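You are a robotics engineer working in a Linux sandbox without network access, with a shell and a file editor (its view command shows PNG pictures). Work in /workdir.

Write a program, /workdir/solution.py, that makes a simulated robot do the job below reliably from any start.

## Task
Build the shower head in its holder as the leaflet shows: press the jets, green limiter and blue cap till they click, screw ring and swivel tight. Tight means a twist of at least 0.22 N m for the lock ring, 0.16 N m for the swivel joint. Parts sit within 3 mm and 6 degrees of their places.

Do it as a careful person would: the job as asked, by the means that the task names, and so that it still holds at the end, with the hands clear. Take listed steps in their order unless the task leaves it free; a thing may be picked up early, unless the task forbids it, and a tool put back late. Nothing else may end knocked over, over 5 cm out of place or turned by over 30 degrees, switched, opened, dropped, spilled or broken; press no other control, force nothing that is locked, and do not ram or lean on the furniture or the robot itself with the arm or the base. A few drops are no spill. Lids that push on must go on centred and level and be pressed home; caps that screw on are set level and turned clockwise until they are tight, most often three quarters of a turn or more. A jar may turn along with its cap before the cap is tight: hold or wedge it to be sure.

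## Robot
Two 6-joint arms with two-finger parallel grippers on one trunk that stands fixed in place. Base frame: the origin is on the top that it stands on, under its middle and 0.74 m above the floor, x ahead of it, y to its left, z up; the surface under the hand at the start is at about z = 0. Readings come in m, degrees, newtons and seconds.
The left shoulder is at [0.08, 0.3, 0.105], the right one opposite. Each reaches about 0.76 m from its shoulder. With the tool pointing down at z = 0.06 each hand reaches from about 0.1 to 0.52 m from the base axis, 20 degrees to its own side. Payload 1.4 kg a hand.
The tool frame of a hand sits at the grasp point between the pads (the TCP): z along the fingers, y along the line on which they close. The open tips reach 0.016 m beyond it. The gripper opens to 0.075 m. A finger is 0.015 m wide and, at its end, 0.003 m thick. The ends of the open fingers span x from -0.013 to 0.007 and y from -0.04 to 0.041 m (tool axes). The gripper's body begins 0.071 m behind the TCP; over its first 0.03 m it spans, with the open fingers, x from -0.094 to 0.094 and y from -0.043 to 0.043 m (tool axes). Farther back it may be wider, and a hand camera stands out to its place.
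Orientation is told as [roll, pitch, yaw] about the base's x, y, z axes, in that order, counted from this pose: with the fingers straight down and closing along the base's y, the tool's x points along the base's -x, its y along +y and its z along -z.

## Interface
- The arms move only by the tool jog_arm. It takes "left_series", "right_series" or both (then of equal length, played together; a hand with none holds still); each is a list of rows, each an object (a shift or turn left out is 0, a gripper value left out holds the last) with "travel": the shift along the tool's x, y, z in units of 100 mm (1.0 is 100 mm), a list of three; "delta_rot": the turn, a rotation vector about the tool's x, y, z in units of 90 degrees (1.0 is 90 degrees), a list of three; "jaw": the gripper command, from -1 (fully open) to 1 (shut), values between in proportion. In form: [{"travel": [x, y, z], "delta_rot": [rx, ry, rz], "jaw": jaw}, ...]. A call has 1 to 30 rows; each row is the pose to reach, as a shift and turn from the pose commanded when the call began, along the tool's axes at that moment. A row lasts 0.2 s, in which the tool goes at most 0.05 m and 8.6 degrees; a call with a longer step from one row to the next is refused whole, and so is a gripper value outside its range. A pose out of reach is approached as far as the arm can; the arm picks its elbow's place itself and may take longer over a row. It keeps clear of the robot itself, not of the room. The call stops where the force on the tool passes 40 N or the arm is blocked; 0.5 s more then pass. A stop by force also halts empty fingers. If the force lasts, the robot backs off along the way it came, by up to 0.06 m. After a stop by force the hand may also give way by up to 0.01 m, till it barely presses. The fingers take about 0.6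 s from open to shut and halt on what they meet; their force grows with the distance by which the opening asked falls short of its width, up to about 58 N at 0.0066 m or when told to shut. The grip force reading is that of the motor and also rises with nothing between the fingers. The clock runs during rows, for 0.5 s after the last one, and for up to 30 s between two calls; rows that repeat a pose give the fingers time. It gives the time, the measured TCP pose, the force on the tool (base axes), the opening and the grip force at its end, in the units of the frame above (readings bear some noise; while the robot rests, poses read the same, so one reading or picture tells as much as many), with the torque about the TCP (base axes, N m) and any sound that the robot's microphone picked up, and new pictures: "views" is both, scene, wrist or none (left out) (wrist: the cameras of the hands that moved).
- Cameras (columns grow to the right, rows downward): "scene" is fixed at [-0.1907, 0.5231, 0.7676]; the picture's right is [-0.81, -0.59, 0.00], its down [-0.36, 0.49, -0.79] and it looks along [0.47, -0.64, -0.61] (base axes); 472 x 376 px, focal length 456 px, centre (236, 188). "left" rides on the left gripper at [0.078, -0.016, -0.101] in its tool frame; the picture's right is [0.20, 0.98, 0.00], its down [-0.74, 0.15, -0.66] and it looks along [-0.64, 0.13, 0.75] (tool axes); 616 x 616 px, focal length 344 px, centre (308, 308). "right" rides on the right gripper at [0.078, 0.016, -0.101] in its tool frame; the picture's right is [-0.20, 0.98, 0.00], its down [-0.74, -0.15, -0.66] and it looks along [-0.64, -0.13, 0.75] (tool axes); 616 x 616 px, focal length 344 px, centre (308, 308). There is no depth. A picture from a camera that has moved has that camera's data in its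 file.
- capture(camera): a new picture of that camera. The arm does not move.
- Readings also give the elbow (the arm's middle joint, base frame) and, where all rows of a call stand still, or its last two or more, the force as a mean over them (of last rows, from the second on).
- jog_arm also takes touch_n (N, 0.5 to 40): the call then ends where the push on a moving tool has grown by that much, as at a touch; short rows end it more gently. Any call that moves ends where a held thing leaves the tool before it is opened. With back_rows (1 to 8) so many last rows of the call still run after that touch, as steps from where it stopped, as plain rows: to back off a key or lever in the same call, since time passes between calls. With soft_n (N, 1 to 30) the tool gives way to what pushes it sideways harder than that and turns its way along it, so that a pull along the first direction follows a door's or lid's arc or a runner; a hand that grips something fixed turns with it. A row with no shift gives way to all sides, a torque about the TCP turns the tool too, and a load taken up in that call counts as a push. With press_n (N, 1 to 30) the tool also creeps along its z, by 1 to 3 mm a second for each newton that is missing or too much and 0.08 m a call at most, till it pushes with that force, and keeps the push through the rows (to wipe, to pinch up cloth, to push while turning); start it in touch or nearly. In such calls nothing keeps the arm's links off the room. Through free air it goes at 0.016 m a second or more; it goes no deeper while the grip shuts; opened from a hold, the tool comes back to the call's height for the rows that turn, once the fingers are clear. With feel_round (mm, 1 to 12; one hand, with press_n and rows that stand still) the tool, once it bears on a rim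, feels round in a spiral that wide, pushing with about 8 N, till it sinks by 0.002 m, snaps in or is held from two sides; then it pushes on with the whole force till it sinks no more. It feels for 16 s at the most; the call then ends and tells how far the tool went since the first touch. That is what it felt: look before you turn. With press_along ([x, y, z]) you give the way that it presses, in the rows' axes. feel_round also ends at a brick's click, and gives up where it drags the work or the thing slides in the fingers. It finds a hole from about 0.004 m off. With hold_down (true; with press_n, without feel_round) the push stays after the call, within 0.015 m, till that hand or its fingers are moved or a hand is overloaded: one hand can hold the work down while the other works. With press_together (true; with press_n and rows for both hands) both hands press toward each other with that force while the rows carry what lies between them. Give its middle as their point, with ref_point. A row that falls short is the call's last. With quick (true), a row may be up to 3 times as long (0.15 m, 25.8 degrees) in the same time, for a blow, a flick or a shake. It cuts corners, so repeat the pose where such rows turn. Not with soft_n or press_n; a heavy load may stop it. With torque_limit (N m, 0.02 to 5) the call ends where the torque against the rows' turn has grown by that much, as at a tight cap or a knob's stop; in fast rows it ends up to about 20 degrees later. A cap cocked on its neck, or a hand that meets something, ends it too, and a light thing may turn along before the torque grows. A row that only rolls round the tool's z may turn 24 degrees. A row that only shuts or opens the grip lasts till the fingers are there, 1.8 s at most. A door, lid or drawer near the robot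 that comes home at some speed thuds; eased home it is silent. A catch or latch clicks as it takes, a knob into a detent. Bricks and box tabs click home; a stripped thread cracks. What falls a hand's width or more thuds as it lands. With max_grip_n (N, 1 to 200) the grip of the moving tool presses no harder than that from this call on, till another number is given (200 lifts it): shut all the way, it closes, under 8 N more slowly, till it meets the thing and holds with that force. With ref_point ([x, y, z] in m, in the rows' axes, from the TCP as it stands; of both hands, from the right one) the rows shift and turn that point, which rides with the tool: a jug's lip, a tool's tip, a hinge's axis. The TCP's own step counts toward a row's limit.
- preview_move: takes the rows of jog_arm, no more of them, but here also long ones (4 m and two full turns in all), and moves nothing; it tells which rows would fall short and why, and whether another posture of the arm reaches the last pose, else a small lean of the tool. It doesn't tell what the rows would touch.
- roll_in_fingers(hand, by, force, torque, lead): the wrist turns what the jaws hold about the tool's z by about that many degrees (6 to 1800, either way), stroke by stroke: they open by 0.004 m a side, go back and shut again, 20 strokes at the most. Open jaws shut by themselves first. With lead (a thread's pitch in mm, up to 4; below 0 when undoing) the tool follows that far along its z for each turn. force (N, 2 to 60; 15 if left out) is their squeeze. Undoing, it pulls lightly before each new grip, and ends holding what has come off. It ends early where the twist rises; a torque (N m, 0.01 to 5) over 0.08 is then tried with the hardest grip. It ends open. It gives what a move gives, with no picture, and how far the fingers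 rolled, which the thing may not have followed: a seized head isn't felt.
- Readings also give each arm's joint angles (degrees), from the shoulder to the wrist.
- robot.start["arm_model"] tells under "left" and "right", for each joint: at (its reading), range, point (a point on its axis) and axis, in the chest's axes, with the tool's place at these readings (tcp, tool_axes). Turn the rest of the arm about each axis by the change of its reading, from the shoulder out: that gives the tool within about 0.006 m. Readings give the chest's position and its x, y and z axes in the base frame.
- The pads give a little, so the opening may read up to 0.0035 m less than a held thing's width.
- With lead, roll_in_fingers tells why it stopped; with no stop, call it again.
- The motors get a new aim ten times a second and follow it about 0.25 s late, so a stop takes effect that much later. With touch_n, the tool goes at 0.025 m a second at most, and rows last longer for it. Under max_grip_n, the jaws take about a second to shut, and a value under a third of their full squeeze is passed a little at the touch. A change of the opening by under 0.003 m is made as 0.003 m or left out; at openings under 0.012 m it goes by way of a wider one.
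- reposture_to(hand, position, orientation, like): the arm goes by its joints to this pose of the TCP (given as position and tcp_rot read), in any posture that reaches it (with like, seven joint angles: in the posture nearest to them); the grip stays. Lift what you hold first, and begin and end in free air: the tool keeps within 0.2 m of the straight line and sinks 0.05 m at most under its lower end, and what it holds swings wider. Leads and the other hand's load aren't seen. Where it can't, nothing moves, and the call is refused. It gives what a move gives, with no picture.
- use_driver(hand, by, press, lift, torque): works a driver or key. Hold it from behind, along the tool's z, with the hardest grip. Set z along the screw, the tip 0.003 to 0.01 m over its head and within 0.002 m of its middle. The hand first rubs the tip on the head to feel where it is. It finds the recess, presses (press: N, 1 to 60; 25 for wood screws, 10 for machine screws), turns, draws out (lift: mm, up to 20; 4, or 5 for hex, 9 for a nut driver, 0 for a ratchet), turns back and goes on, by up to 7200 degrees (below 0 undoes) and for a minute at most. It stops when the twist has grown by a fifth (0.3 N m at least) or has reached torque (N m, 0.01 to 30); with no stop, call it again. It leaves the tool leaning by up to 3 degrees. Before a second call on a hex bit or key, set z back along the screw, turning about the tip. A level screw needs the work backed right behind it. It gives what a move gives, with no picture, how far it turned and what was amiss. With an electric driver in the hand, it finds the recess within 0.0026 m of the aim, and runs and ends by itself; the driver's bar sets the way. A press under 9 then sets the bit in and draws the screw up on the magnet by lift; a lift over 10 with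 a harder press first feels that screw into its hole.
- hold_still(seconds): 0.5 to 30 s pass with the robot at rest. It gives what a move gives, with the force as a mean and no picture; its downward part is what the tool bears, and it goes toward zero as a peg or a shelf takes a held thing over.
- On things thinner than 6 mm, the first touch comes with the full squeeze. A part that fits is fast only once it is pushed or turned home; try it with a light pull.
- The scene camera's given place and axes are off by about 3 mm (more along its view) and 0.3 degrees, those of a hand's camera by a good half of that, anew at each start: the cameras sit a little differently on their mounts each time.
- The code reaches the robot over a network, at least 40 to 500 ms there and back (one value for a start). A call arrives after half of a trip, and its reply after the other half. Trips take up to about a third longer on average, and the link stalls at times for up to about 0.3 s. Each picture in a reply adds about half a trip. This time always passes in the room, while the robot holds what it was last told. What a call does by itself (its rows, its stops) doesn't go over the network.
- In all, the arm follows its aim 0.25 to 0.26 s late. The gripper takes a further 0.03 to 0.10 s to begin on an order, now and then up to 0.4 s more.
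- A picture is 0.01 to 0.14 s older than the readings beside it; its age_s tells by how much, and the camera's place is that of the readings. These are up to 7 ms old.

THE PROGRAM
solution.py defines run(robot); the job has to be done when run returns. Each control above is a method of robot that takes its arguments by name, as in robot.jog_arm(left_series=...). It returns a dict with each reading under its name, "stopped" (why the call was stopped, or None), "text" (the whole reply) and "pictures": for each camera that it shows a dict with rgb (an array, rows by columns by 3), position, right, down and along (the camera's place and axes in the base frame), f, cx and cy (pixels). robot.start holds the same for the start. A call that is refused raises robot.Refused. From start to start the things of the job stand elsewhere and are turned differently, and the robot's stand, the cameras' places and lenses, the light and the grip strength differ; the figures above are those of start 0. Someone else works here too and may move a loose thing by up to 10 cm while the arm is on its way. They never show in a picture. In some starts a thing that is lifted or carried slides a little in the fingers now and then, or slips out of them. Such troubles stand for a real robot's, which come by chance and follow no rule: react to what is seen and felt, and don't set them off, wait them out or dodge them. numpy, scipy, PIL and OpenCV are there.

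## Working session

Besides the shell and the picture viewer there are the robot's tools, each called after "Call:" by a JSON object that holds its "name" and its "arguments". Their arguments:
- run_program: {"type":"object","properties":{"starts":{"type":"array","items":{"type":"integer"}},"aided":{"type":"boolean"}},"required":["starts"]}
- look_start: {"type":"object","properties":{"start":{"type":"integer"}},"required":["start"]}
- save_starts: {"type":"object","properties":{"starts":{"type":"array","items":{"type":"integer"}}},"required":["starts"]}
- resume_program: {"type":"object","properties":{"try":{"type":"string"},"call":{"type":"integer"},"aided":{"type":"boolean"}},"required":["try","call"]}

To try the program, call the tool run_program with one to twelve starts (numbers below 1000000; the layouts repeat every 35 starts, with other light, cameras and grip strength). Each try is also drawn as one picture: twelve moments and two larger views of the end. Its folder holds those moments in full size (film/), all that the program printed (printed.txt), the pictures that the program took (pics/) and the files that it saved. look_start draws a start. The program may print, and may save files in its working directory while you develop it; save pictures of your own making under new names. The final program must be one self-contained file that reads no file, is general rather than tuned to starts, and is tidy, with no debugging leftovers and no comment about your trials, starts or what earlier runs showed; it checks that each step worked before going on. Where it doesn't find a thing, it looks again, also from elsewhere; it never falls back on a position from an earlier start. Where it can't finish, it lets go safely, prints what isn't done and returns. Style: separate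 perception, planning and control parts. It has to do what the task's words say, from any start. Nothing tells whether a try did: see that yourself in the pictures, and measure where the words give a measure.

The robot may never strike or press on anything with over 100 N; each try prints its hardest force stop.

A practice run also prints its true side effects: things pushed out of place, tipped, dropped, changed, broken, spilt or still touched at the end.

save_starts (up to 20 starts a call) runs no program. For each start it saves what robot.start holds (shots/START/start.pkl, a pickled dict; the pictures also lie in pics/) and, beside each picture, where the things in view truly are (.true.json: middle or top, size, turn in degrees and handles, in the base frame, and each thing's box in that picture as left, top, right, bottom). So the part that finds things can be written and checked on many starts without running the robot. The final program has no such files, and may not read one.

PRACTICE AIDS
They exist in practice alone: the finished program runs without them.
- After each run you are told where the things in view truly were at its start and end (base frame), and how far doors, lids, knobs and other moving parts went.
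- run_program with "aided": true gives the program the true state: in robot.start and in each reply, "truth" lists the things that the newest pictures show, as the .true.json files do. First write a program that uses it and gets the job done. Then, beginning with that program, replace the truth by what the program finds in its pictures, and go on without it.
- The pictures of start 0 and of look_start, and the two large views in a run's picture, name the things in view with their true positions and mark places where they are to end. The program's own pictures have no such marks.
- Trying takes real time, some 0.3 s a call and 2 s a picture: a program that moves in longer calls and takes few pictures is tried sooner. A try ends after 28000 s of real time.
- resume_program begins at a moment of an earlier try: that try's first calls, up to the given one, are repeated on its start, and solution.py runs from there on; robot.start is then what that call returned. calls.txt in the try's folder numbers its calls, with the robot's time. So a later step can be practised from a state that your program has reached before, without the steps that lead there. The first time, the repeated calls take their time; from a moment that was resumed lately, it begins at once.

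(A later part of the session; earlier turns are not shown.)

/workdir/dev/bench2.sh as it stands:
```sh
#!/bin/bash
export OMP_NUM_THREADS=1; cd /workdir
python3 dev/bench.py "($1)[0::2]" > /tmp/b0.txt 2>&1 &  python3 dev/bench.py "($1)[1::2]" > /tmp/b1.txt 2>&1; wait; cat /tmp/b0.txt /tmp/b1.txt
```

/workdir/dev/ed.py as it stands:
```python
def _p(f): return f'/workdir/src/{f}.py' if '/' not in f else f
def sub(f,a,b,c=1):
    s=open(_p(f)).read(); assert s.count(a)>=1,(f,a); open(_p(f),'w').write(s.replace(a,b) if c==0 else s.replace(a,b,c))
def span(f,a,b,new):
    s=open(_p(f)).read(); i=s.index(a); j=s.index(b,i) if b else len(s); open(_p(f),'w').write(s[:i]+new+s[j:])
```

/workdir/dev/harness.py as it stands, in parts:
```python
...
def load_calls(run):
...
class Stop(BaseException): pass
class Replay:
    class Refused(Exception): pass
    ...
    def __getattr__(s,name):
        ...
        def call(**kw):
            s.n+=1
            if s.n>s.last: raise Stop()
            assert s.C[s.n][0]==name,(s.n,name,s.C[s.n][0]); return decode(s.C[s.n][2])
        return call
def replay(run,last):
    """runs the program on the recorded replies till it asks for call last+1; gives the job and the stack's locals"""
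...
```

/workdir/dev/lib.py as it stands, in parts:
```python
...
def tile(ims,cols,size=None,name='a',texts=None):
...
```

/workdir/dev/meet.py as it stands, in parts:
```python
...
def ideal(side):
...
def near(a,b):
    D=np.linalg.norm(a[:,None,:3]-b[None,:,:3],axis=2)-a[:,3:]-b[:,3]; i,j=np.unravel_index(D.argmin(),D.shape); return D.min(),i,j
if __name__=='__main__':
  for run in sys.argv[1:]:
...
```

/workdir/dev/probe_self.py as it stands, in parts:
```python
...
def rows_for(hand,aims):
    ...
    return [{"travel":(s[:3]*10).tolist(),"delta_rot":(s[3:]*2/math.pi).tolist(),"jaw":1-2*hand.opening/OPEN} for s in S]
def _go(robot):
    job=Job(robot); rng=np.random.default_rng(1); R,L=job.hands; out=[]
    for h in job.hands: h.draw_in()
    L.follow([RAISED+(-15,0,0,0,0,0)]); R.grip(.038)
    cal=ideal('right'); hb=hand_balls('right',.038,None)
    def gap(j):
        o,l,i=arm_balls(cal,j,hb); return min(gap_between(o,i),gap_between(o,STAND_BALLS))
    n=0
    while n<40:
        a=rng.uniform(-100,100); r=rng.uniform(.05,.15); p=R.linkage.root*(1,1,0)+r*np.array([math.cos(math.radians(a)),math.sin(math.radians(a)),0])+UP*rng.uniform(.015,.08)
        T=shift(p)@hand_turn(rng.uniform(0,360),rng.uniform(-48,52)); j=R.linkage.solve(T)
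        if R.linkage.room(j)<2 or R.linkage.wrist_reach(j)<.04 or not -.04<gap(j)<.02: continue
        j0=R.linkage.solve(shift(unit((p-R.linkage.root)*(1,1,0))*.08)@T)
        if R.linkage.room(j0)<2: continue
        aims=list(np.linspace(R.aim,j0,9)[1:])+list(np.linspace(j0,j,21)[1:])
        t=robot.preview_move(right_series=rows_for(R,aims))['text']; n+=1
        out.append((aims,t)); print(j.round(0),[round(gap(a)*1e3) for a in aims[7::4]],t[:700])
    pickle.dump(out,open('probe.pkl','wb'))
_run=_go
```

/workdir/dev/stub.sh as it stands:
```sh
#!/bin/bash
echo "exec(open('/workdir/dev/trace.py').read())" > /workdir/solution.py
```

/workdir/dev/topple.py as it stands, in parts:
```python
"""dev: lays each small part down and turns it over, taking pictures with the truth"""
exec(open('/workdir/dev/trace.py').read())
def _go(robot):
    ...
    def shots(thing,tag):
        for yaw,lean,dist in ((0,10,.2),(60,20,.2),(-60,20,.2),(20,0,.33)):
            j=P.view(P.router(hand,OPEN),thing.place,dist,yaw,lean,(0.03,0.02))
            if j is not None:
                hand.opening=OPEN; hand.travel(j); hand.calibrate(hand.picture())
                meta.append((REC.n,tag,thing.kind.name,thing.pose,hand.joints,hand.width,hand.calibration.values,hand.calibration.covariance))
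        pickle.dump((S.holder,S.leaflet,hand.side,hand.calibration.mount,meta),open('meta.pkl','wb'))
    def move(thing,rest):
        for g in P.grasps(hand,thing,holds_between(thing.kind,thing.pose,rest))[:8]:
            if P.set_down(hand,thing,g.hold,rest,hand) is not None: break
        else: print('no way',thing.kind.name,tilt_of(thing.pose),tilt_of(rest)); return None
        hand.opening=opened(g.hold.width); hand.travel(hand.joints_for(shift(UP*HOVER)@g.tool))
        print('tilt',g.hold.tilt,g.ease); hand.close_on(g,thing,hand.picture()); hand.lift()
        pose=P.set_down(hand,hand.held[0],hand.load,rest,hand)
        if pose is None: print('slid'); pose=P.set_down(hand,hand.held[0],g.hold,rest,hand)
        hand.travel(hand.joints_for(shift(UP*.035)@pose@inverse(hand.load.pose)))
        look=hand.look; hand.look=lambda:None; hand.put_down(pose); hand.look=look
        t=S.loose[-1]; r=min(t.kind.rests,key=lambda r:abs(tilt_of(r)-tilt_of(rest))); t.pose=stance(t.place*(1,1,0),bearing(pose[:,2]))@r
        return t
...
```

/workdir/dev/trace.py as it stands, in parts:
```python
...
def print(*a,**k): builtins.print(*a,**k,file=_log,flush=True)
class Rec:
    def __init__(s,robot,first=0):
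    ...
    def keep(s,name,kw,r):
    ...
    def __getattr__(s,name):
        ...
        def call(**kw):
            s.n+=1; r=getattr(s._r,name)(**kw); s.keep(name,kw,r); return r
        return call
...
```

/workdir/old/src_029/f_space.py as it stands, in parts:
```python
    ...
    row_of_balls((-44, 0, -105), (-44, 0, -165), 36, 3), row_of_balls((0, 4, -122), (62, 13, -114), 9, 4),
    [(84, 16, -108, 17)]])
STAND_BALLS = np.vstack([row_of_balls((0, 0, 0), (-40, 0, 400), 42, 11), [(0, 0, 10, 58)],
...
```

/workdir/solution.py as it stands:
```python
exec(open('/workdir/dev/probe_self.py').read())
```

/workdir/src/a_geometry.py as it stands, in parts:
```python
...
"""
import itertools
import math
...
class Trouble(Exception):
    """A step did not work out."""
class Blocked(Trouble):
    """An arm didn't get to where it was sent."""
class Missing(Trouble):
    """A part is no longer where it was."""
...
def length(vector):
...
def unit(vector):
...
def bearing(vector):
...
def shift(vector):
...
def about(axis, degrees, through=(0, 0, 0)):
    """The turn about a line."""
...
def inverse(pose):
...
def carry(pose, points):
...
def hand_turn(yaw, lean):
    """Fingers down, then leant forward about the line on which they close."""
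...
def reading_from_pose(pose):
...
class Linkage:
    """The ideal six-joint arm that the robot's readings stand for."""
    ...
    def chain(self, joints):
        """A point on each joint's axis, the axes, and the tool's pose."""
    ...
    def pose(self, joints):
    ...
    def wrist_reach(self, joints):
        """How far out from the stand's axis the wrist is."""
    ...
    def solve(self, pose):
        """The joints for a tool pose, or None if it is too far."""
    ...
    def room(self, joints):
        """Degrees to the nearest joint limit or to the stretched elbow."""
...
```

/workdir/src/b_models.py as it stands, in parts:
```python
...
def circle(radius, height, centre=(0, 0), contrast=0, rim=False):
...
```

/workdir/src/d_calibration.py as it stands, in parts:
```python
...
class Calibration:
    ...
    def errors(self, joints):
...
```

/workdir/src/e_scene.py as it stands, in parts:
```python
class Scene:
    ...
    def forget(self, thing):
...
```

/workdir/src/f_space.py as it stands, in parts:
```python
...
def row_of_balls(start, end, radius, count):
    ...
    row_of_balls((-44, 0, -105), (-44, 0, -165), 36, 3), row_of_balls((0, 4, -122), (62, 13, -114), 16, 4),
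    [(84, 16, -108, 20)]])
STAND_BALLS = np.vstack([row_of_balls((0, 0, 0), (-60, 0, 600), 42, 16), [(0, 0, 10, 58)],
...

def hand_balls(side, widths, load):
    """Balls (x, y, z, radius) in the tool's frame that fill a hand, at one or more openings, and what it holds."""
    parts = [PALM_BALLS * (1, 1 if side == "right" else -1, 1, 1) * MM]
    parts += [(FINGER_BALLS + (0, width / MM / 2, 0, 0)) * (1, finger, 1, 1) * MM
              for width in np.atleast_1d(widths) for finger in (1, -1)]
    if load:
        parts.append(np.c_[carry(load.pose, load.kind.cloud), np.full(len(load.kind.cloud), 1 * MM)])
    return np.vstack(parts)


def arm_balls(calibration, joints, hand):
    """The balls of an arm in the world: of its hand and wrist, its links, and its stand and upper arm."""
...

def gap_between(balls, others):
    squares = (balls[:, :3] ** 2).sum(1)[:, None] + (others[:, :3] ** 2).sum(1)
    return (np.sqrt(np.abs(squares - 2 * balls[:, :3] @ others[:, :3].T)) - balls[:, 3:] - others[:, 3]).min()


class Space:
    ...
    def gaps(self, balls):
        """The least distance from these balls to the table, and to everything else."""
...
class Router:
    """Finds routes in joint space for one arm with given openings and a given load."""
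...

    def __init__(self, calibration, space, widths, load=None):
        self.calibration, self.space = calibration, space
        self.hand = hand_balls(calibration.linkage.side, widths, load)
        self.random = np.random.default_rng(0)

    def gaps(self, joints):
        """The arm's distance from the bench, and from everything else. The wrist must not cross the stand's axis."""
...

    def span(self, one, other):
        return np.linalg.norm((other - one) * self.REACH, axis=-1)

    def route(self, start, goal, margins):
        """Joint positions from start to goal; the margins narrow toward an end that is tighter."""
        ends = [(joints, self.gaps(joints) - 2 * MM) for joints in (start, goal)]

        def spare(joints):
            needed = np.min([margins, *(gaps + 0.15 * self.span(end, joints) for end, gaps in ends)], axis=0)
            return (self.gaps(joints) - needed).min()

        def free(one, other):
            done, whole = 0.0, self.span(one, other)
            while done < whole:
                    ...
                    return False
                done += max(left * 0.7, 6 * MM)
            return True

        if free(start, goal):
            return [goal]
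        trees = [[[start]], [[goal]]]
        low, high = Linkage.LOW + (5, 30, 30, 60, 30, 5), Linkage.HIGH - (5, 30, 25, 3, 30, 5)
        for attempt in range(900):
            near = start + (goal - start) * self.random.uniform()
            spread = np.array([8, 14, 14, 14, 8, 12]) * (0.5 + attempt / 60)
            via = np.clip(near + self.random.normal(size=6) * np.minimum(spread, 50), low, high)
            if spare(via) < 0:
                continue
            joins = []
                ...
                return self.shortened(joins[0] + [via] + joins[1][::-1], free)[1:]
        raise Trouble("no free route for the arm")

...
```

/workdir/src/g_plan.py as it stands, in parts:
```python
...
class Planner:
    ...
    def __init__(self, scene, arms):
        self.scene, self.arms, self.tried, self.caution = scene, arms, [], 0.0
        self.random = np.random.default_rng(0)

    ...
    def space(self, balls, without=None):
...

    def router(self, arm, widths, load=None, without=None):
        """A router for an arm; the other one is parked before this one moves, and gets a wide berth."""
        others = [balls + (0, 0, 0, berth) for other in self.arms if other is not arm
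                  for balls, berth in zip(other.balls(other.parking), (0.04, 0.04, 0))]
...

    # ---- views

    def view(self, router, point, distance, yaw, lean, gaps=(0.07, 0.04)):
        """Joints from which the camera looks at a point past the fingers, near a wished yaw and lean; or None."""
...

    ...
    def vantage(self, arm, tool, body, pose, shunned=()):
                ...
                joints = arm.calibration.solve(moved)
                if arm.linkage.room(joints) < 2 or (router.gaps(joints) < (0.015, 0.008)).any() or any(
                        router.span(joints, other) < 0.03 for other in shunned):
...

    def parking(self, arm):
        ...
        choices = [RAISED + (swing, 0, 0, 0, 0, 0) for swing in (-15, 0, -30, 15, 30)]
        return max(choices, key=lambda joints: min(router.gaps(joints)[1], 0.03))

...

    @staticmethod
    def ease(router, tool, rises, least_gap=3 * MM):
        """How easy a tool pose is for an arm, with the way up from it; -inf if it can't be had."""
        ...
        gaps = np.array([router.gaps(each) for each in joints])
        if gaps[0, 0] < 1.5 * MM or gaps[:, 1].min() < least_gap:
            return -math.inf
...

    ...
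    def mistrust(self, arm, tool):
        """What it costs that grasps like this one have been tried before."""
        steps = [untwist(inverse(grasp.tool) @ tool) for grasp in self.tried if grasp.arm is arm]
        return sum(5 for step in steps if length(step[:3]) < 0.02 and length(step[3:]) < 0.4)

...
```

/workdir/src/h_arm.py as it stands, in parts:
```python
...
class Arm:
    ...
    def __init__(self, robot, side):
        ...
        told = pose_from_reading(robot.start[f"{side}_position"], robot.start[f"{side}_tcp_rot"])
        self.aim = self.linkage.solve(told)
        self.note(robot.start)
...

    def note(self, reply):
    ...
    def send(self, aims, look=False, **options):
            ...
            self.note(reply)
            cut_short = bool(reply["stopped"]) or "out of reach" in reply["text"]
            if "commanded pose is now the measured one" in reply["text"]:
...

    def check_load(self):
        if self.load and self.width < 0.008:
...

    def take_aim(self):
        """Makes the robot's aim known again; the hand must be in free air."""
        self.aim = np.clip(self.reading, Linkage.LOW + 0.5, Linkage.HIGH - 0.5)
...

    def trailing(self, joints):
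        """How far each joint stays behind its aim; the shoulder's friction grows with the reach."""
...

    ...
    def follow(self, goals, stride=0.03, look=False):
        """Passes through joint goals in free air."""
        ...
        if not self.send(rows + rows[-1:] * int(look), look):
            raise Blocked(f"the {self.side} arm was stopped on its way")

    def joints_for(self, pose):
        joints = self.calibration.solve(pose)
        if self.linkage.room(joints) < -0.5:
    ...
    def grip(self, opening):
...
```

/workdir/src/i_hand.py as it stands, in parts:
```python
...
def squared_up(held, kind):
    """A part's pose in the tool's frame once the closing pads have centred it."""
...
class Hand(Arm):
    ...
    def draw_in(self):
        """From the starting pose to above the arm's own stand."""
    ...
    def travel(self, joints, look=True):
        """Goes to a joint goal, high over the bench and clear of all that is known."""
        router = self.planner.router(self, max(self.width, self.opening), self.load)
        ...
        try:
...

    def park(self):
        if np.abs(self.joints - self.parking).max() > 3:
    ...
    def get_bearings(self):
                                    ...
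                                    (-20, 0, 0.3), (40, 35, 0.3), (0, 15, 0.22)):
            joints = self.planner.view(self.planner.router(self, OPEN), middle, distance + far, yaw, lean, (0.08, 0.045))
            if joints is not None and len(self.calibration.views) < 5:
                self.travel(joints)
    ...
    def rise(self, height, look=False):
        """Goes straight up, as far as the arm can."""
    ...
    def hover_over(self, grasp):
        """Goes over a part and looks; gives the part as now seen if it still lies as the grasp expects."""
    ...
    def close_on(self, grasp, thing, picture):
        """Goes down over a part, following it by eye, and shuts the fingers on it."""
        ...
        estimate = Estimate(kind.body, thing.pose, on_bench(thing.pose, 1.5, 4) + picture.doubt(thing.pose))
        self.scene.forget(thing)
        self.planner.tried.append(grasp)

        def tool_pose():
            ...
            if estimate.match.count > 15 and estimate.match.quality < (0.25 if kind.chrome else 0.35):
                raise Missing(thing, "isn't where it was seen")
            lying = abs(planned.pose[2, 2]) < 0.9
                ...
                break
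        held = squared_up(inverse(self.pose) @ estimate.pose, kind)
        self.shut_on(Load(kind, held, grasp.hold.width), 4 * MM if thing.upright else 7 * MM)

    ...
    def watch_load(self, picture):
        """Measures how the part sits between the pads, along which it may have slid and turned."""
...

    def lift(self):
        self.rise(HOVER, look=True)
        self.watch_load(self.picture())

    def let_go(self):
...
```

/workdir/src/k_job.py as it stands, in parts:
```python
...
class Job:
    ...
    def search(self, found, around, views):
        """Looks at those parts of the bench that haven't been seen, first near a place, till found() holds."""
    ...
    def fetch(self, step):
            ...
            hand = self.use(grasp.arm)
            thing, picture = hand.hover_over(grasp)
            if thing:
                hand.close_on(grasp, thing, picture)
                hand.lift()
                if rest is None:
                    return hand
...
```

```bash
cd /workdir; cat > /tmp/v.py <<'EOF'
exec(open('/workdir/dev/meet.py').read().split("if __name__")[0])
import re
P=pickle.load(open('runs/039_start0/probe.pkl','rb')); cal=ideal('right'); hb=hand_balls('right',.038,None); L=cal.linkage
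for aims,t in P:
    m=re.search(r'\(row (\d+): the arm would meet (.*?); short by ([\d.]+)',t)
    if not m: continue
    k=int(m[1])-1; a,b=aims[k-1],aims[k]; step=length((L.pose(a)-L.pose(b))[:3,3]); j=b+(a-b)*float(m[3])/step
    o,l,i=arm_balls(cal,j,hb); g,x,y=near(o,i); g2,x2,y2=near(o,STAND_BALLS)
    rel=carry(about(UP,-j[0]),o[x,:3]-L.root*(1,1,0))
    print(k,j.round(0),f'own {g*1e3:.0f} {x}-{y} hb {(hb[min(x,len(hb)-1)]*1e3).round(0)} at r {length(rel[:2])*1e3:.0f} a {bearing(rel):.0f} z {rel[2]*1e3:.0f} | stand {g2*1e3:.0f} {x2}-{y2}')
EOF
python3 /tmp/v.py
```

```text
20 [  5. -34. 153.  63.  73.  81.] own -3 8-2 hb [-57. -34. -81.  14.] at r 77 a 5 z 98 | stand 35 72-40
18 [ 33. -15. 144.  68. 104. -38.] own -1 53-2 hb [  0.  39. -66.   8.] at r 75 a -15 z 104 | stand 46 24-36
21 [-25. -43. 146.  69.  57. -76.] own -3 3-2 hb [ -6.  34. -81.  14.] at r 76 a 16 z 136 | stand 74 23-33
27 [ 17. -11. 142.  70.  85.  14.] own -14 67-0 hb [  4. -20.  14.   2.] at r 54 a 9 z 29 | stand 20 24-39
25 [-17.   3. 134.  66.  96. -14.] own -11 23-3 hb [  84.   16. -108.   20.] at r 80 a -16 z 162 | stand 53 67-33
17 [-87. -19. 139.  62.  89.  33.] own 31 23-2 hb [  84.   16. -108.   20.] at r 111 a 50 z 157 | stand 22 67-33
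27 [-14. -50. 144.  72. 118.  63.] own -12 96-2 hb [  0. -39. -66.   8.] at r 61 a -26 z 135 | stand 63 67-34
20 [ 83. -25. 142.  70.  98. -54.] own 8 53-2 hb [  0.  39. -66.   8.] at r 83 a -18 z 124 | stand 38 29-40
27 [-40. -27. 145.  49.  93.  14.] own -17 23-2 hb [  84.   16. -108.   20.] at r 71 a 38 z 120 | stand 66 68-33
25 [ 20.  -6. 138.  71. 101. -24.] own -9 23-3 hb [  84.   16. -108.   20.] at r 70 a -42 z 181 | stand 46 24-36
23 [ -6. -30. 155.  63.  69.  71.] own -5 4-2 hb [-31. -34. -81.  14.] at r 75 a 25 z 97 | stand 35 67-40
23 [-84. -17. 135.  57.  90.  -3.] own -6 23-2 hb [  84.   16. -108.   20.] at r 73 a 8 z 153 | stand 62 24-33
24 [-114.   -5.  147.   55.   61.   58.] own 40 97-1 hb [-21. -39. -67.   8.] at r 116 a 24 z 70 | stand 27 83-33
15 [-105.   -1.  138.   61.   76.   37.] own 43 82-1 hb [  2. -41. -52.   4.] at r 114 a 11 z 72 | stand 9 67-33
19 [-45. -41. 152.  57. 103.  47.] own -1 0-2 hb [ -6. -34. -81.  14.] at r 80 a -10 z 105 | stand 21 72-33
18 [-88. -14. 131.  77.  90.   1.] own -16 23-4 hb [  84.   16. -108.   20.] at r 48 a 21 z 206 | stand 49 29-33
25 [-28. -20. 152.  62. 124. -66.] own 13 56-1 hb [-63.  39. -69.   8.] at r 89 a -17 z 73 | stand 36 40-33
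14 [ 58.   3. 128.  75.  73.  31.] own 49 67-1 hb [  4. -20.  14.   2.] at r 118 a 30 z 55 | stand 43 72-40
24 [ 11. -35. 146.  71.  98. -79.] own -1 55-2 hb [-42.  39. -68.   8.] at r 75 a -6 z 119 | stand 65 29-35
21 [-30. -24. 136.  78.  96. -31.] own -2 37-2 hb [  2.  34. -34.   4.] at r 70 a -7 z 116 | stand 54 24-34
17 [-36.   1. 150.  51. 124. -55.] own 32 3-1 hb [ -6.  34. -81.  14.] at r 114 a -29 z 75 | stand 16 41-33
23 [-18. -35. 145.  73.  60. -96.] own -1 3-2 hb [ -6.  34. -81.  14.] at r 80 a 4 z 126 | stand 68 24-37
25 [ 52.  -5. 144.  72. 112. -32.] own -4 39-2 hb [  2.  41. -52.   4.] at r 66 a -29 z 97 | stand 49 57-40
22 [ -5.  -9. 134.  63.  90.  -0.] own -7 23-3 hb [  84.   16. -108.   20.] at r 72 a 13 z 161 | stand 96 67-35
20 [  -3.  -36.  152.   60.  109. -102.] own -0 15-2 hb [-83.  34. -81.  14.] at r 80 a 2 z 96 | stand 74 30-33
10 [ 54.   6. 134.  72.  66.  34.] own 40 82-2 hb [  2. -41. -52.   4.] at r 111 a 20 z 97 | stand 33 72-24
25 [-44. -46. 149.  63.  98.  27.] own -21 23-2 hb [  84.   16. -108.   20.] at r 66 a 78 z 128 | stand 29 67-33
26 [ 20.  -6. 135.  59.  93. -17.] own -3 23-2 hb [  84.   16. -108.   20.] at r 79 a -18 z 148 | stand 85 24-38
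7 [ 88.   1. 127.  53.  92. -44.] own 82 23-2 hb [  84.   16. -108.   20.] at r 168 a -28 z 138 | stand -1 15-3
```

```bash
cd /workdir; python3 - <<'EOF'
s=open('dev/probe_self.py').read()
i=s.index('def _go'); s=s[:i]+'''def _go(robot):
    job=Job(robot); rng=np.random.default_rng(2); R,L=job.hands; out=[]
    for h in job.hands: h.draw_in()
    def probe(h,other,centre,count,r0,r1,tag):
        cal=ideal(h.side); hb=hand_balls(h.side,h.opening,None); oj=other.reading
        OB=np.vstack([STAND_BALLS,*arm_balls(ideal(other.side),oj,hand_balls(other.side,other.opening,None))])
        def gap(j):
            o,l,i=arm_balls(cal,j,hb); return min(gap_between(o,i),gap_between(o,OB),gap_between(l,OB))
        n=0
        while n<count:
            a=rng.uniform(-110,110); out_=np.array([math.cos(math.radians(a)),math.sin(math.radians(a)),0]); p=centre+rng.uniform(r0,r1)*out_+UP*rng.uniform(.012,.06)
            T=shift(p)@hand_turn(rng.uniform(0,360),rng.uniform(-48,52)); j=h.linkage.solve(T)
            if h.linkage.room(j)<2 or h.linkage.wrist_reach(j)<.04 or not -.045<gap(j)<.0: continue
            j0=h.linkage.solve(shift(out_*.08+UP*.01)@T)
            if h.linkage.room(j0)<2 or gap(j0)<.025: continue
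            aims=list(np.linspace(h.aim,j0,9)[1:])+list(np.linspace(j0,j,23)[1:])
            t=robot.preview_move(**{h.side+'_series':rows_for(h,aims)})['text']; n+=1
            out.append((tag,h.side,h.opening,oj,aims,t))
        pickle.dump(out,open('probe.pkl','wb'))
    L.follow([RAISED+(-15,0,0,0,0,0)]); R.grip(.038); R.follow([RAISED+(10,0,0,0,0,0)])
    probe(R,L,R.linkage.root*(1,1,0),300,.05,.15,'own')
    R.follow([RAISED+(50,0,0,0,0,0)])
    probe(R,L,np.zeros(3),120,.04,.14,'pole')
    R.follow([RAISED+(-15,0,0,0,0,0)]); L.grip(.038); L.follow([RAISED+(45,0,0,0,0,0)])
    probe(L,R,R.linkage.root*(1,1,0),150,.05,.15,'other')
_run=_go
'''
open('dev/probe_self.py','w').write(s)
EOF
```

```text
(no output)
```

Call:
{"name": "run_program", "arguments": {"starts": [0], "aided": true}}

```text
start 0: the program ran to its end; ended at 96 s after 583 calls; force stops 0; side effects: none; picture: runs/040_start0/film.png
truly, at the start (base frame, m): water spreader middle [0.205, 0.003, 0.007], turned -6.0 degrees; back shell middle [0.333, -0.458, 0.024], turned -99.0 degrees; grit filter middle [0.276, -0.101, 0.011], turned -126.0 degrees; jet insert middle [0.138, -0.223, 0.01], turned -20.0 degrees; jet insert middle [0.398, 0.168, 0.01], turned -61.0 degrees; jet insert middle [0.158, -0.088, 0.01], turned 179.0 degrees; jet insert middle [0.18, -0.166, 0.01], turned 125.0 degrees; lock ring middle [0.462, -0.468, 0.006], turned -149.0 degrees; flow limiter middle [0.236, -0.438, 0.008], turned 113.0 degrees; dust cap middle [0.377, -0.01, 0.009], turned 96.0 degrees; shower face plate middle [0.31, -0.258, 0.053], turned -90.0 degrees; leaflet middle [0.578, -0.191, 0.133], turned -94.0 degrees
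truly, at the end (base frame, m): water spreader middle [0.205, 0.003, 0.007], turned -6.0 degrees; back shell middle [0.333, -0.458, 0.024], turned -99.0 degrees; grit filter middle [0.276, -0.101, 0.011], turned -126.0 degrees; jet insert middle [0.138, -0.223, 0.01], turned -20.0 degrees; jet insert middle [0.398, 0.168, 0.01], turned -61.0 degrees; jet insert middle [0.158, -0.088, 0.01], turned 179.0 degrees; jet insert middle [0.18, -0.166, 0.01], turned 125.0 degrees; lock ring middle [0.462, -0.468, 0.006], turned -149.0 degrees; flow limiter middle [0.236, -0.438, 0.008], turned 113.0 degrees; swivel joint middle [0.17, -0.501, 0.016], turned -4.0 degrees
```

```bash
cd /workdir; cat > dev/fit_self.py <<'EOF'
exec(open('/workdir/dev/meet.py').read().split("if __name__")[0])
import re,collections
from scipy.optimize import least_squares
P=pickle.load(open('/workdir/runs/040_start0/probe.pkl','rb')); E=[]; OK=[]; cnt=collections.Counter()
for tag,side,w,oj,aims,t in P:
    m=re.search(r'\(row (\d+): (.*?); short by ([\d.]+)',t); L=Linkage(side); cnt[tag,m and m[2]]+=1
    if not m: OK.append((tag,side,w,oj,aims[-1])); continue
    k=int(m[1])-1
    if k<8 or 'meet' not in m[2]: continue
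    a,b=aims[k-1],aims[k]; step=length((L.pose(a)-L.pose(b))[:3,3]); E.append((tag,side,w,oj,b+(a-b)*min(float(m[3])/step,2),m[2][19:]))
def balls_of(side,w,j): return arm_balls(ideal(side),j,hand_balls(side,w,None))
if __name__=='__main__':
    print(cnt)
    # picture: where the nearest hand points lie, about the right root
    root=Linkage('right').root*(1,1,0); im=np.full((600,1500,3),255,np.uint8)
    # least radial distance / carve: voxels swept by the hand in allowed poses
    g=np.arange(-.16,.16,.004); zs=(.02,.05,.07,.09,.11,.13,.15,.17); ims=[]
    for rot in (0,1):
      for z in zs[:3] if not rot else zs[3:]:
        im=np.full((320,320,3),255,np.uint8)
        for tag,side,w,oj,j,*_ in E+OK:
            if tag=='pole': continue
            o=balls_of(side,w,j)[0][:-1].copy(); o[:,:3]-=root
            if rot: o[:,:3]=carry(about(UP,-(j[0] if side=='right' else oj[0])),o[:,:3])
            for b in o[np.abs(o[:,2]-z)<o[:,3]+.002]:
                r=math.sqrt(max(b[3]**2-(b[2]-z)**2,1e-6)); cv2.circle(im,(int(160-b[1]*1e3),int(160-b[0]*1e3)),int(r*1e3),(200,120,60),-1)
        for r in (50,100): cv2.circle(im,(160,160),r,(0,0,255),1)
        cv2.putText(im,f'{z} rot{rot}',(4,310),0,.6,(0,0,0),2); ims.append(im)
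    tile(ims,4)
EOF
python3 dev/fit_self.py
```

```text
Counter({('own', "the arm would meet the robot's body"): 254, ('pole', "the arm would meet the robot's body"): 88, ('other', "the arm would meet the robot's body"): 77, ('other', 'the arm would meet the other arm'): 55, ('own', None): 44, ('pole', None): 32, ('other', None): 18, ('own', 'joint 6 at its end (1 is at the shoulder)'): 1, ('own', 'joint 4 at its end (1 is at the shoulder)'): 1})
```

View /workdir/tmp/a.png

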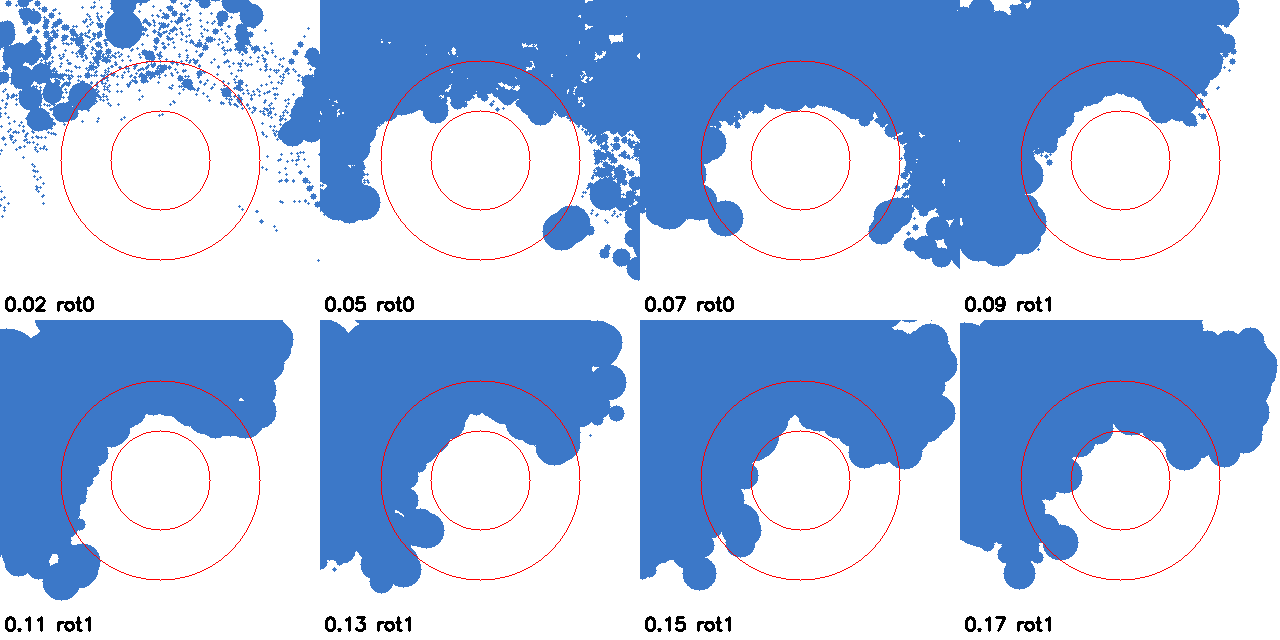

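```bash
cd /workdir; cat > /tmp/v.py <<'EOF'
exec(open('/workdir/dev/fit_self.py').read().split("if __name__=='__main__':\n    print(cnt)")[0])
R=Linkage('right'); root=R.root*(1,1,0)
D=[]
for tag,side,w,oj,j,why in E:
    o,l,i=balls_of(side,w,j); jr=j if side=='right' else oj; pts,axes,_=R.chain(jr); D.append((tag,o,l,pts,axes,why))
def parts(p,o,l,pts,axes):
    bx,by,bz,br,lo,lz,lr,uo,ur,pr,px,fr,cam,l2z,l2r=p*1e-3
    o=o.copy(); o[23,3]+=cam
    out=unit(pts[1]-pts[0]); up=pts[2]-pts[1]
    base=np.vstack([np.c_[np.full(7,.06+bx*0),np.linspace(-by,by,7)-.3,np.full(7,z),np.full(7,br)] for z in (bz-.03,bz)])
    link=np.array([(*(root+lo*out+UP*lz),lr),(*(root+UP*l2z),l2r)])
    upper=np.c_[pts[1]+np.outer((.15,.3,.45,.6,.75),up)+uo*np.cross(axes[1],unit(up)),np.full(5,ur)]
    pole=np.vstack([row_of_balls((px*1e3,0,0),(px*1e3-60,0,600),pr*1e3,16),[(0,0,10,fr*1e3)]])*1e-3
    return np.array([gap_between(o,base),gap_between(o,link),gap_between(o,upper),gap_between(np.vstack([o,l]),pole)])
def res(p): return np.array([parts(p,*d[1:5]).min() for d in D])*1e3
p0=np.array([0,70,30,50,20,105,48,0,48,42,0,58,0,70,50.])
f=least_squares(lambda p:np.r_[res(p),(p-p0)*.2],p0,loss='soft_l1',f_scale=2,diff_step=None,x_scale=1,max_nfev=30)
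print(dict(zip('bx,by,bz,br,lo,lz,lr,uo,ur,pr,px,fr,cam,l2z,l2r'.split(','),f.x.round(1))))
r=res(f.x); which=np.array([parts(f.x,*d[1:5]).argmin() for d in D])
for k in range(4):
    for tag in ('own','pole','other'):
        s=r[(which==k)&np.array([d[0]==tag for d in D])]
        if len(s): print(k,tag,len(s),np.percentile(s,[0,5,25,50,75,95,100]).round(1))
EOF
time python3 /tmp/v.py
```

```text
{'bx': np.float64(0.0), 'by': np.float64(70.0), 'bz': np.float64(42.6), 'br': np.float64(45.3), 'lo': np.float64(6.8), 'lz': np.float64(114.6), 'lr': np.float64(59.8), 'uo': np.float64(8.0), 'ur': np.float64(42.3), 'pr': np.float64(29.1), 'px': np.float64(8.4), 'fr': np.float64(61.5), 'cam': np.float64(-8.4), 'l2z': np.float64(70.0), 'l2r': np.float64(50.0)}
0 own 136 [-21.4  -5.5  -2.3  -1.    0.8   3.5   6.5]
0 other 73 [-15.9  -1.3   0.5   1.4   2.1   3.8   9.5]
1 own 95 [-8.7 -5.9 -1.6  0.2  1.7  4.   5.8]
1 other 49 [-4.9 -4.4 -2.4 -0.4  2.7  7.   9.8]
2 own 20 [-6.9 -5.7 -3.   0.4  5.5  6.6  7.2]
2 other 10 [-15.1 -10.4  -2.9  -0.8   0.5   2.5   2.7]
3 pole 88 [-17.6 -11.5  -2.8  -0.    2.5   5.9   9.8]
real	0m28.770s
user	0m28.776s
sys	0m0.168s
```

```bash
cd /workdir; cat > /tmp/v.py <<'EOF'
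exec(open('/workdir/dev/harness.py').read())
C=load_calls('038_start22'); print(C[88][2]['text'][-900:]); print(C[88][2]['stopped'])
for n in range(94,104): print(n,C[n][0],len(C[n][1].get('left_series',[])),C[n][2]['left_position'],np.round(C[n][1]['left_series'][-1]['travel'],3) if 'left_series' in C[n][1] else C[n][1])
EOF
python3 /tmp/v.py; sed -n 94,104p runs/038_start22/calls.txt; grep -n "arm_balls\|STAND_BALLS" src/*.py | cut -c1-160
```

```text
clock: 215.6
left_position: [0.1274, -0.2639, 0.0994]
left_tcp_rot: [-8.6, 33.9, 29.4]
left_contact_force: [1.0, -2.8, 0.6]
left_torque: [0.01, -0.02, -0.02]
left_width: 0.0379
left_grasp_force: 0.0
left_joint angles: [70.8, 54.6, 0.0, 43.6, 65.2, 58.9, 107.5]
left_elbow: [0.137, 0.0781, 0.2581]
left hand out of reach, approached as far as the arm can: row 6 (row 6: the arm would meet the other arm; short by 0.004 m and 0.0 degrees)
right_position: [0.27, -0.3608, 0.4944]
right_tcp_rot: [-0.7, -75.5, -15.5]
right_contact_force: [-0.2, 1.2, -0.7]
right_torque: [-0.01, -0.02, 0.0]
right_width: 0.0385
right_grasp_force: 0.1
right_joint angles: [-16.1, -19.6, 0.0, 48.5, 75.7, 90.1, -0.1]
right_elbow: [-0.006, -0.2808, 0.3541]
left joints allow a turn about the tool's z of: [0.0, 0.0]
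chest position: [0.0, 0.0001, 0.1051]
chest axes: [[1.0, 0.0, 0.0], [0.0, 1.0, 0.0], [0.0, 0.0, 1.0]]
None
94 jog_arm 6 [0.1265, -0.2637, 0.0963] [-0.19  0.07  0.34]
95 reposture_to 0 [0.1266, -0.2631, 0.0967] {'hand': 'left', 'position': [0.12649999999999995, -0.2637, 0.0963], 'orientation': [-7.599999999999971, 34.09999999999999, 29.90000000000001]}
96 jog_arm 5 [0.1266, -0.2623, 0.1125] [ 0.17 -0.01 -0.25]
94 237.9 s jog_arm
95 239.2 s reposture_to
96 240.6 s jog_arm
97 242.2 s jog_arm
98 243.9 s jog_arm
99 245.5 s jog_arm
100 247.3 s jog_arm
101 252.4 s jog_arm
102 253.1 s capture
103 258.3 s jog_arm
104 262.4 s jog_arm
src/f_space.py:18:STAND_BALLS = np.vstack([row_of_balls((0, 0, 0), (-60, 0, 600), 42, 16), [(0, 0, 10, 58)],
src/f_space.py:32:def arm_balls(calibration, joints, hand):
src/f_space.py:84:        outer, links, inner = arm_balls(self.calibration, joints, self.hand)
src/g_plan.py:93:        return np.vstack([STAND_BALLS, *(balls for other in self.arms if other is not arm
src/g_plan.py:108:        return Router(arm.calibration, self.space(np.vstack([STAND_BALLS, *others]), without), widths, load)
src/g_plan.py:256:        space = self.space(STAND_BALLS, thing)
src/h_arm.py:44:        return arm_balls(self.calibration, joints, hand_balls(self.side, self.width, self.load))
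src/k_job.py:72:        weights *= self.planner.space(STAND_BALLS).distances(scene.cells + UP * 0.005)[1:].min(0) > 0Traceback (most recent call last):
  File "/tmp/v.py", line 3, in <module>
    for n in range(94,104): print(n,C[n][0],len(C[n][1].get('left_series',[])),C[n][2]['left_position'],np.round(C[n][1]['left_series'][-1]['travel'],3) if 'left_series' in C[n][1] else C[n][1])
                                    ~^^^
KeyError: 97
```

```bash
cd /workdir; tail -22 runs/038_start20/log.txt | head -12 | cut -c1-200; cat > /tmp/v.py <<'EOF'
exec(open('/workdir/dev/harness.py').read())
old=Router.route
def route(self,start,goal,margins):
    try: return old(self,start,goal,margins)
    except Trouble:
        print('FAIL',start,goal,margins,self.gaps(start)*1e3,self.gaps(goal)*1e3, self.calibration.linkage.wrist_reach(start),self.calibration.linkage.wrist_reach(goal))
        for s in np.linspace(0,1,8): print('  ',self.gaps(start+(goal-start)*s)*1e3)
        raise Stop()
Router.route=route
job,F=replay('038_start20',999); print(list(F))
EOF
OMP_NUM_THREADS=1 python3 /tmp/v.py
```

```text
#219 in_place lock ring True fast False h 4.2 q0.85/99 T(1 -7 79)/0
Trying again: no free route for the arm.
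#220 sight_mark holder q0.89/131 guide q0.76/48 mark (-0.0 0.6 0.4) plate (0.1 0.3) -0.1
#220 in_place lock ring True fast False h 3.8 q0.89/99 T(1 -7 79)/0
Trying again: no free route for the arm.
#221 sight_mark holder q0.87/131 guide q0.72/48 mark (0.1 0.9 0.4) plate (0.1 0.3) -0.1
#221 in_place lock ring True fast False h 3.5 q0.90/98 T(1 -7 79)/0
Trying again: no free route for the arm.
#222 sight_mark holder q0.86/131 guide q0.67/48 mark (0.1 0.9 0.3) plate (0.1 0.3) -0.1
#222 in_place lock ring True fast False h 3.4 q0.89/98 T(1 -7 79)/0
Trying again: no free route for the arm.
#223 sight_mark holder q0.87/131 guide q0.72/48 mark (0.2 0.8 0.2) plate (0.1 0.2) -0.1
Trying again: the jet has been moved.
FAIL [-21.97  -9.99 112.61  76.25  90.04  50.71] [  7.24 -11.73 116.39  73.95  89.82 -49.99] (0.06, 0.022) [111.6   18.24] [101.19  15.04] 0.22795588744388187 0.22045031527864212
   [111.6   18.24]
   [110.12  16.3 ]
   [108.62  14.85]
   [107.12  13.36]
   [105.63  11.84]
   [104.14  14.24]
   [102.66  15.04]
   [101.19  15.04]
['replay', 'build', 'carry_out', 'secure', 'screw', 'come_down', 'travel', 'route']
```

```bash
cd /workdir; cp -r src old/v7; cat > /tmp/e1.py <<'EOF'
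exec(open('/workdir/dev/ed.py').read())
sub('f_space','[(84, 16, -108, 20)]])','[(84, 16, -108, 17)]])')
span('f_space','STAND_BALLS =','def hand_balls','''POST_BALLS = np.vstack([row_of_balls((2, 0, 0), (-58, 0, 600), 38, 18), [(0, 0, 10, 60)]]) * MM
# The stand as it is, and as the robot takes it when it keeps its arms clear of itself.
STAND_BALLS = np.vstack([POST_BALLS, *(row_of_balls((x, y - 90, 0), (x, y + 90, 0), 16, 8) * MM
                                       for x in (38, 82) for y in (-300, 300))])
BARRED_BALLS = np.vstack([POST_BALLS, *(row_of_balls((60, y - 70, z), (60, y + 70, z), 45, 6) * MM
                                        for z in (13, 43) for y in (-300, 300))])


def moved(pose, balls):
    return np.c_[carry(pose, balls[:, :3]), balls[:, 3]]


''')
span('f_space','def arm_balls','def gap_between','''def arm_balls(linkage, joints, hand):
    """The balls of an ideal arm: of its hand and wrist, its forearm, and its shoulder and upper arm."""
    (root, shoulder, elbow, knuckle, centre, _), axes, tool = linkage.chain(joints)
    outer = np.vstack([moved(tool, hand), (*(centre - axes[4] * linkage.sign * 0.05), 0.042)])
    links = np.c_[elbow + np.linspace(-0.2, 1, 7)[:, None] * (knuckle - elbow), np.full(7, 0.05)]
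    inner = np.vstack([(*(root - UP * 0.08), 0.045), (*(root - UP * 0.035), 0.05),
                       (*(root + (shoulder - root) / 3 + UP * 0.01), 0.06),
                       np.c_[shoulder + np.linspace(0.15, 0.75, 5)[:, None] * (elbow - shoulder), np.full(5, 0.046)]])
    return outer, links, inner


def true_balls(calibration, joints, hand):
    """The same, where they truly are."""
    ideal = arm_balls(calibration.linkage, joints + calibration.errors(joints), moved(calibration.tool, hand))
    return [moved(calibration.stand, balls) for balls in ideal]


''')
span('f_space','    def __init__(self, calibration, space, widths, load=None):','    def span(self','''    def __init__(self, calibration, space, barred, widths, load=None):
        self.calibration, self.space, self.barred = calibration, space, barred
        self.hand = hand_balls(calibration.linkage.side, widths, load)
        self.random = np.random.default_rng(0)

    def gaps(self, joints):
        """The arm's distance from the bench, from other things, and from where the robot stops it.
        The wrist must not cross the axis about which the arm swings."""
        linkage = self.calibration.linkage
        outer, links, inner = true_balls(self.calibration, joints, self.hand)
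        read_outer, read_links, read_inner = arm_balls(linkage, joints, self.hand)
        to_robot = min(gap_between(outer, inner) + 3 * MM, gap_between(read_outer, read_inner) - 4 * MM,
                       gap_between(np.vstack([read_outer, read_links]), self.barred) - 5 * MM,
                       linkage.wrist_reach(joints) - 0.04)
        return np.array([*self.space.gaps(np.vstack([outer, links])), to_robot])

''')
sub('f_space','''        """Joint positions from start to goal; the margins narrow toward an end that is tighter."""
''','''        """Joint positions from start to goal, or None; the margins narrow toward an end that is tighter."""
''')
sub('f_space','        raise Trouble("no free route for the arm")','        return None')
sub('f_space','for attempt in range(900):','for attempt in range(600):')
span('g_plan','        others = [balls + (0, 0, 0, berth)','    # ---- views','''        other = next(each for each in self.arms if each is not arm)
        balls = [balls + (0, 0, 0, berth) for balls, berth in zip(other.balls(other.parking), (0.04, 0.04, -0.004))]
        barred = np.vstack([BARRED_BALLS, arm_balls(other.linkage, other.parking, PALM_BALLS * MM)[2]])
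        return Router(arm.calibration, self.space(np.vstack([STAND_BALLS, *balls]), without), barred, widths, load)

    def route(self, arm, goal):
        """Joint positions that lead an arm to a goal, well over the bench and as clear of things as can be."""
        router = self.router(arm, max(arm.width, arm.opening), arm.load)
        margins = np.array([0.06, 0.022 if len(arm.calibration.views) > 2 else 0.045, 0.006])
        for share in (1, 0.7, 0.4):
            route = router.route(arm.joints, goal, (margins + (0, self.caution, self.caution / 2)) * share)
            if route:
                return route
        raise Trouble(f"there is no free route for the {arm.side} arm")

''')
sub('g_plan','lean, gaps=(0.07, 0.04)):','lean, gaps=(0.07, 0.04, 0.015)):')
sub('g_plan','(router.gaps(joints) < (0.015, 0.008)).any()','(router.gaps(joints) < (0.015, 0.008, 0.004)).any()')
sub('g_plan','min(router.gaps(joints)[1], 0.03)','min(*router.gaps(joints)[1:], 0.03)')
span('g_plan','        if gaps[0, 0] < 1.5 * MM or','    @staticmethod\n    def blindness','''        if (gaps.min(0) < (1.5 * MM, least_gap, 0)).any():
            return -math.inf
        clearance = np.minimum((gaps[1, 0], gaps[1:, 1].min(), gaps[:, 2].min() - 0.01), (0.018, 0.014, 0)) @ (0.5, 1, 1)
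        strain = abs(joints[0][5]) / 30 + abs(joints[0][4] - 90) / 15 + 14 * calibration.linkage.wrist_reach(joints[0]) ** 2
        return clearance / MM + min(room, 10) / 2 - strain

''')
sub('g_plan','self.scene, self.arms, self.tried, self.caution','self.scene, self.arms, self.failures, self.caution')
sub('g_plan','''have been tried before."""''','''have come to nothing."""''')
sub('g_plan','for grasp in self.tried if grasp.arm is arm]','for grasp in self.failures if grasp.arm is arm]')
sub('g_plan','return sum(5 for step in steps','return sum(7 for step in steps')
sub('h_arm','return arm_balls(self.calibration,','return true_balls(self.calibration,')
sub('h_arm','self.aim = self.linkage.solve(told)','self.aim, self.adrift = self.linkage.solve(told), False')
span('h_arm','            cut_short = bool(','    def check_load','''            short, reset = "out of reach" in reply["text"], "commanded pose is now the measured one" in reply["text"]
            if short or reset or reply["stopped"]:
                self.aim, self.adrift = self.reading, not reset
            self.check_load()
            if short:
                raise Blocked(f"the robot keeps the {self.side} arm from where it was sent")
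            if reset or reply["stopped"]:
                return False
        return True

''')
span('h_arm','        """Makes the robot\'s aim known again','    def trailing','''        """Makes the robot's aim known exactly; the hand must be in free air."""
        aim = np.clip(self.reading, Linkage.LOW + 0.5, Linkage.HIGH - 0.5)
        position, orientation = reading_from_pose(self.linkage.pose(aim))
        with contextlib.suppress(Blocked):
            reply = self.call("reposture_to", hand=self.side, position=position, orientation=orientation)
            self.aim, self.adrift = aim, False
            self.note(reply)

''')
sub('a_geometry','import itertools','import contextlib\nimport itertools')
sub('h_arm','''arm was stopped on its way")
''','''arm was stopped on its way")
        if self.adrift:
            self.take_aim()
''')
span('i_hand','        """Goes to a joint goal, high','    def park(self)','''        """Goes to a joint goal; where it is stopped, it comes back and takes more care from then on."""
        route = np.array([self.joints, *self.planner.route(self, joints)])
        try:
            self.follow(route[1:], look=look)
        except Blocked:
            self.planner.caution = min(self.planner.caution + 0.01, 0.03)
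            to_stops = Router.span(route, self.joints)
            leg = np.argmin(to_stops[:-1] + to_stops[1:] - Router.span(route[:-1], route[1:]))
            self.follow(route[leg::-1])
            raise

''')
sub('f_space','''    def span(self, one, other):
        return np.linalg.norm((other - one) * self.REACH, axis=-1)''','''    @classmethod
    def span(cls, one, other):
        """About how far the hand goes between two joint positions."""
        return np.linalg.norm((other - one) * cls.REACH, axis=-1)''')
sub('i_hand','''            joints = self.planner.view(self.planner.router(self, OPEN), middle, distance + far, yaw, lean, (0.08, 0.045))
''','''            router = self.planner.router(self, OPEN)
            joints = self.planner.view(router, middle, distance + far, yaw, lean, (0.08, 0.045, 0.03))
''')
sub('i_hand','''        self.scene.forget(thing)
        self.planner.tried.append(grasp)
''','')
sub('i_hand','''                raise Missing(thing, "isn't where it was seen")''','''                self.scene.forget(thing)
                raise Missing(thing, "isn't where it was seen")''')
sub('i_hand','''        held = squared_up(inverse(self.pose) @ estimate.pose, kind)
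''','''        self.scene.forget(thing)
        held = squared_up(inverse(self.pose) @ estimate.pose, kind)
''')
sub('k_job','''            thing, picture = hand.hover_over(grasp)
            if thing:
                hand.close_on(grasp, thing, picture)
                hand.lift()
                if rest is None:''','''            if hand.take(grasp):
                if rest is None:''')
sub('i_hand','''    def lift(self):
        self.rise(HOVER, look=True)
        self.watch_load(self.picture())
''','''    def take(self, grasp):
        """Takes a part and lifts it; False if it doesn't lie as the grasp expects."""
        try:
            thing, picture = self.hover_over(grasp)
            if not thing:
                return False
            self.close_on(grasp, thing, picture)
        except Trouble:
            self.planner.failures.append(grasp)
            raise
        self.rise(HOVER, look=True)
        self.watch_load(self.picture())
        return True
''')
sub('/workdir/dev/trace.py','''            s.n+=1; r=getattr(s._r,name)(**kw); s.keep(name,kw,r); return r''','''            try: r=getattr(s._r,name)(**kw)
            except s.Refused as e:
                pickle.dump((s.n+.5,name,kw,{'refused':str(e),'pictures':{},'text':''}),s.f); print(f'      #{s.n} !! refused {name} {e}'); raise
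            s.n+=1; s.keep(name,kw,r); return r''')
sub('/workdir/dev/harness.py','''            s.n+=1
            if s.n>s.last''','''            if s.n+.5 in s.C and s.C[s.n+.5][0]==name: raise s.Refused(s.C.pop(s.n+.5)[2]['refused'])
            s.n+=1
            if s.n>s.last''')
EOF
python3 /tmp/e1.py; sed -i 's/(0.03,0.02))/(0.03,0.02,0.01))/' dev/topple.py; time dev/bench2.sh '0,13,20,22,25,12,19,26,27,28,29,30,31,32,33'
```

```text
0 r0/53 | r0/51 | r-10/48 | l0/26>0 r0/51 | r10/42 | r10/46 | r10/50 | r10/52 | r10/48 | r10/44
20 r0/53 | r0/50 | r0/47 | r-20/33 | r10/42 | r20/41 | r0/48 | r10/51 | r-102/27>92 r-54/27>0 r10/56 | r20/48 | r10/45
25 r0/50 | r0/46 | r0/46 | r32/25>0 r10/49 | r38/32 | r10/47 | r10/50 | r96/26>92 r72/21>16 r20/52 | r20/46 | r20/42
19 l0/48 | l30/45 | l0/47 | l10/44 | l10/38 | r20/41 | r20/46 | r10/48 | r-72/20>92 r-54/27>0 r20/51 | l20/44 | l20/41
27 r0/51 | r0/51 | l10/48 | l10/45 | l20/37 | r10/43 | r10/50 | r10/49 | l-54/19>0 r20/54 | l20/44 | l20/42
29 r0/52 | r0/50 | r0/46 | r10/47 | r30/33 | r10/47 | r10/50 | r10/51 | r0e/26>92 r54/22>0 r10/55 | r20/45 | r20/43
31 r10/50 | r10/47 | r30/42 | l0/27>0 r0/50 | r20/36 | r10/42 | r20/44 | r72/25>16 r20/54 | r20/45 | l24/24>0 r20/44
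33 r10/48 | l30/45 | l0/48 | l10/47 | l10/37 | r20/41 | r20/46 | r10/48 | r-54/23>0 r20/51 | r20/45 | l20/42
13 r0/53 | r0/51 | r0/49 | r10/48 | l16/23>0 r10/42 | r10/45 | r0/52 | r54/24>0 r10/56 | r10/46 | r20/42
22 r0/53 | r0/52 | r0/50 | r-20/39 | r10/41 | r10/45 | r10/51 | r72/20>16 r10/56 | r10/47 | l24/24>0 r10/45
12 r0/52 | r0/51 | r0/46 | l0/27>0 r0/51 | r10/40 | r10/44 | r0/51 | r10/49 | r72/26>16 r10/55 | r20/46 | r20/42
26 r10/51 | r10/47 | r30/44 | l0/27>0 r0/47 | r10/41 | r10/42 | r10/50 | r10/51 | r72/24>16 r20/54 | r20/45 | r30/38
28 r10/52 | r10/48 | l16/23>0 r10/42 | r10/46 | r10/50 | r72/24>16 r10/56 | r20/46 | r20/42
30 r10/49 | l30/45 | l0/48 | l10/46 | l20/35 | r20/40 | r10/45 | r10/48 | r102/21>92 r72/20>16 r20/51 | r20/45 | l20/41
32 l-10/42 | l30/44 | r10/42 | r10/42 | l8/24>0 r20/44
real	2m38.177s
user	4m42.270s
sys	0m0.193s
```

```bash
cd /workdir; dev/stub.sh; cp -r src old/v8
```

```text
(no output)
```

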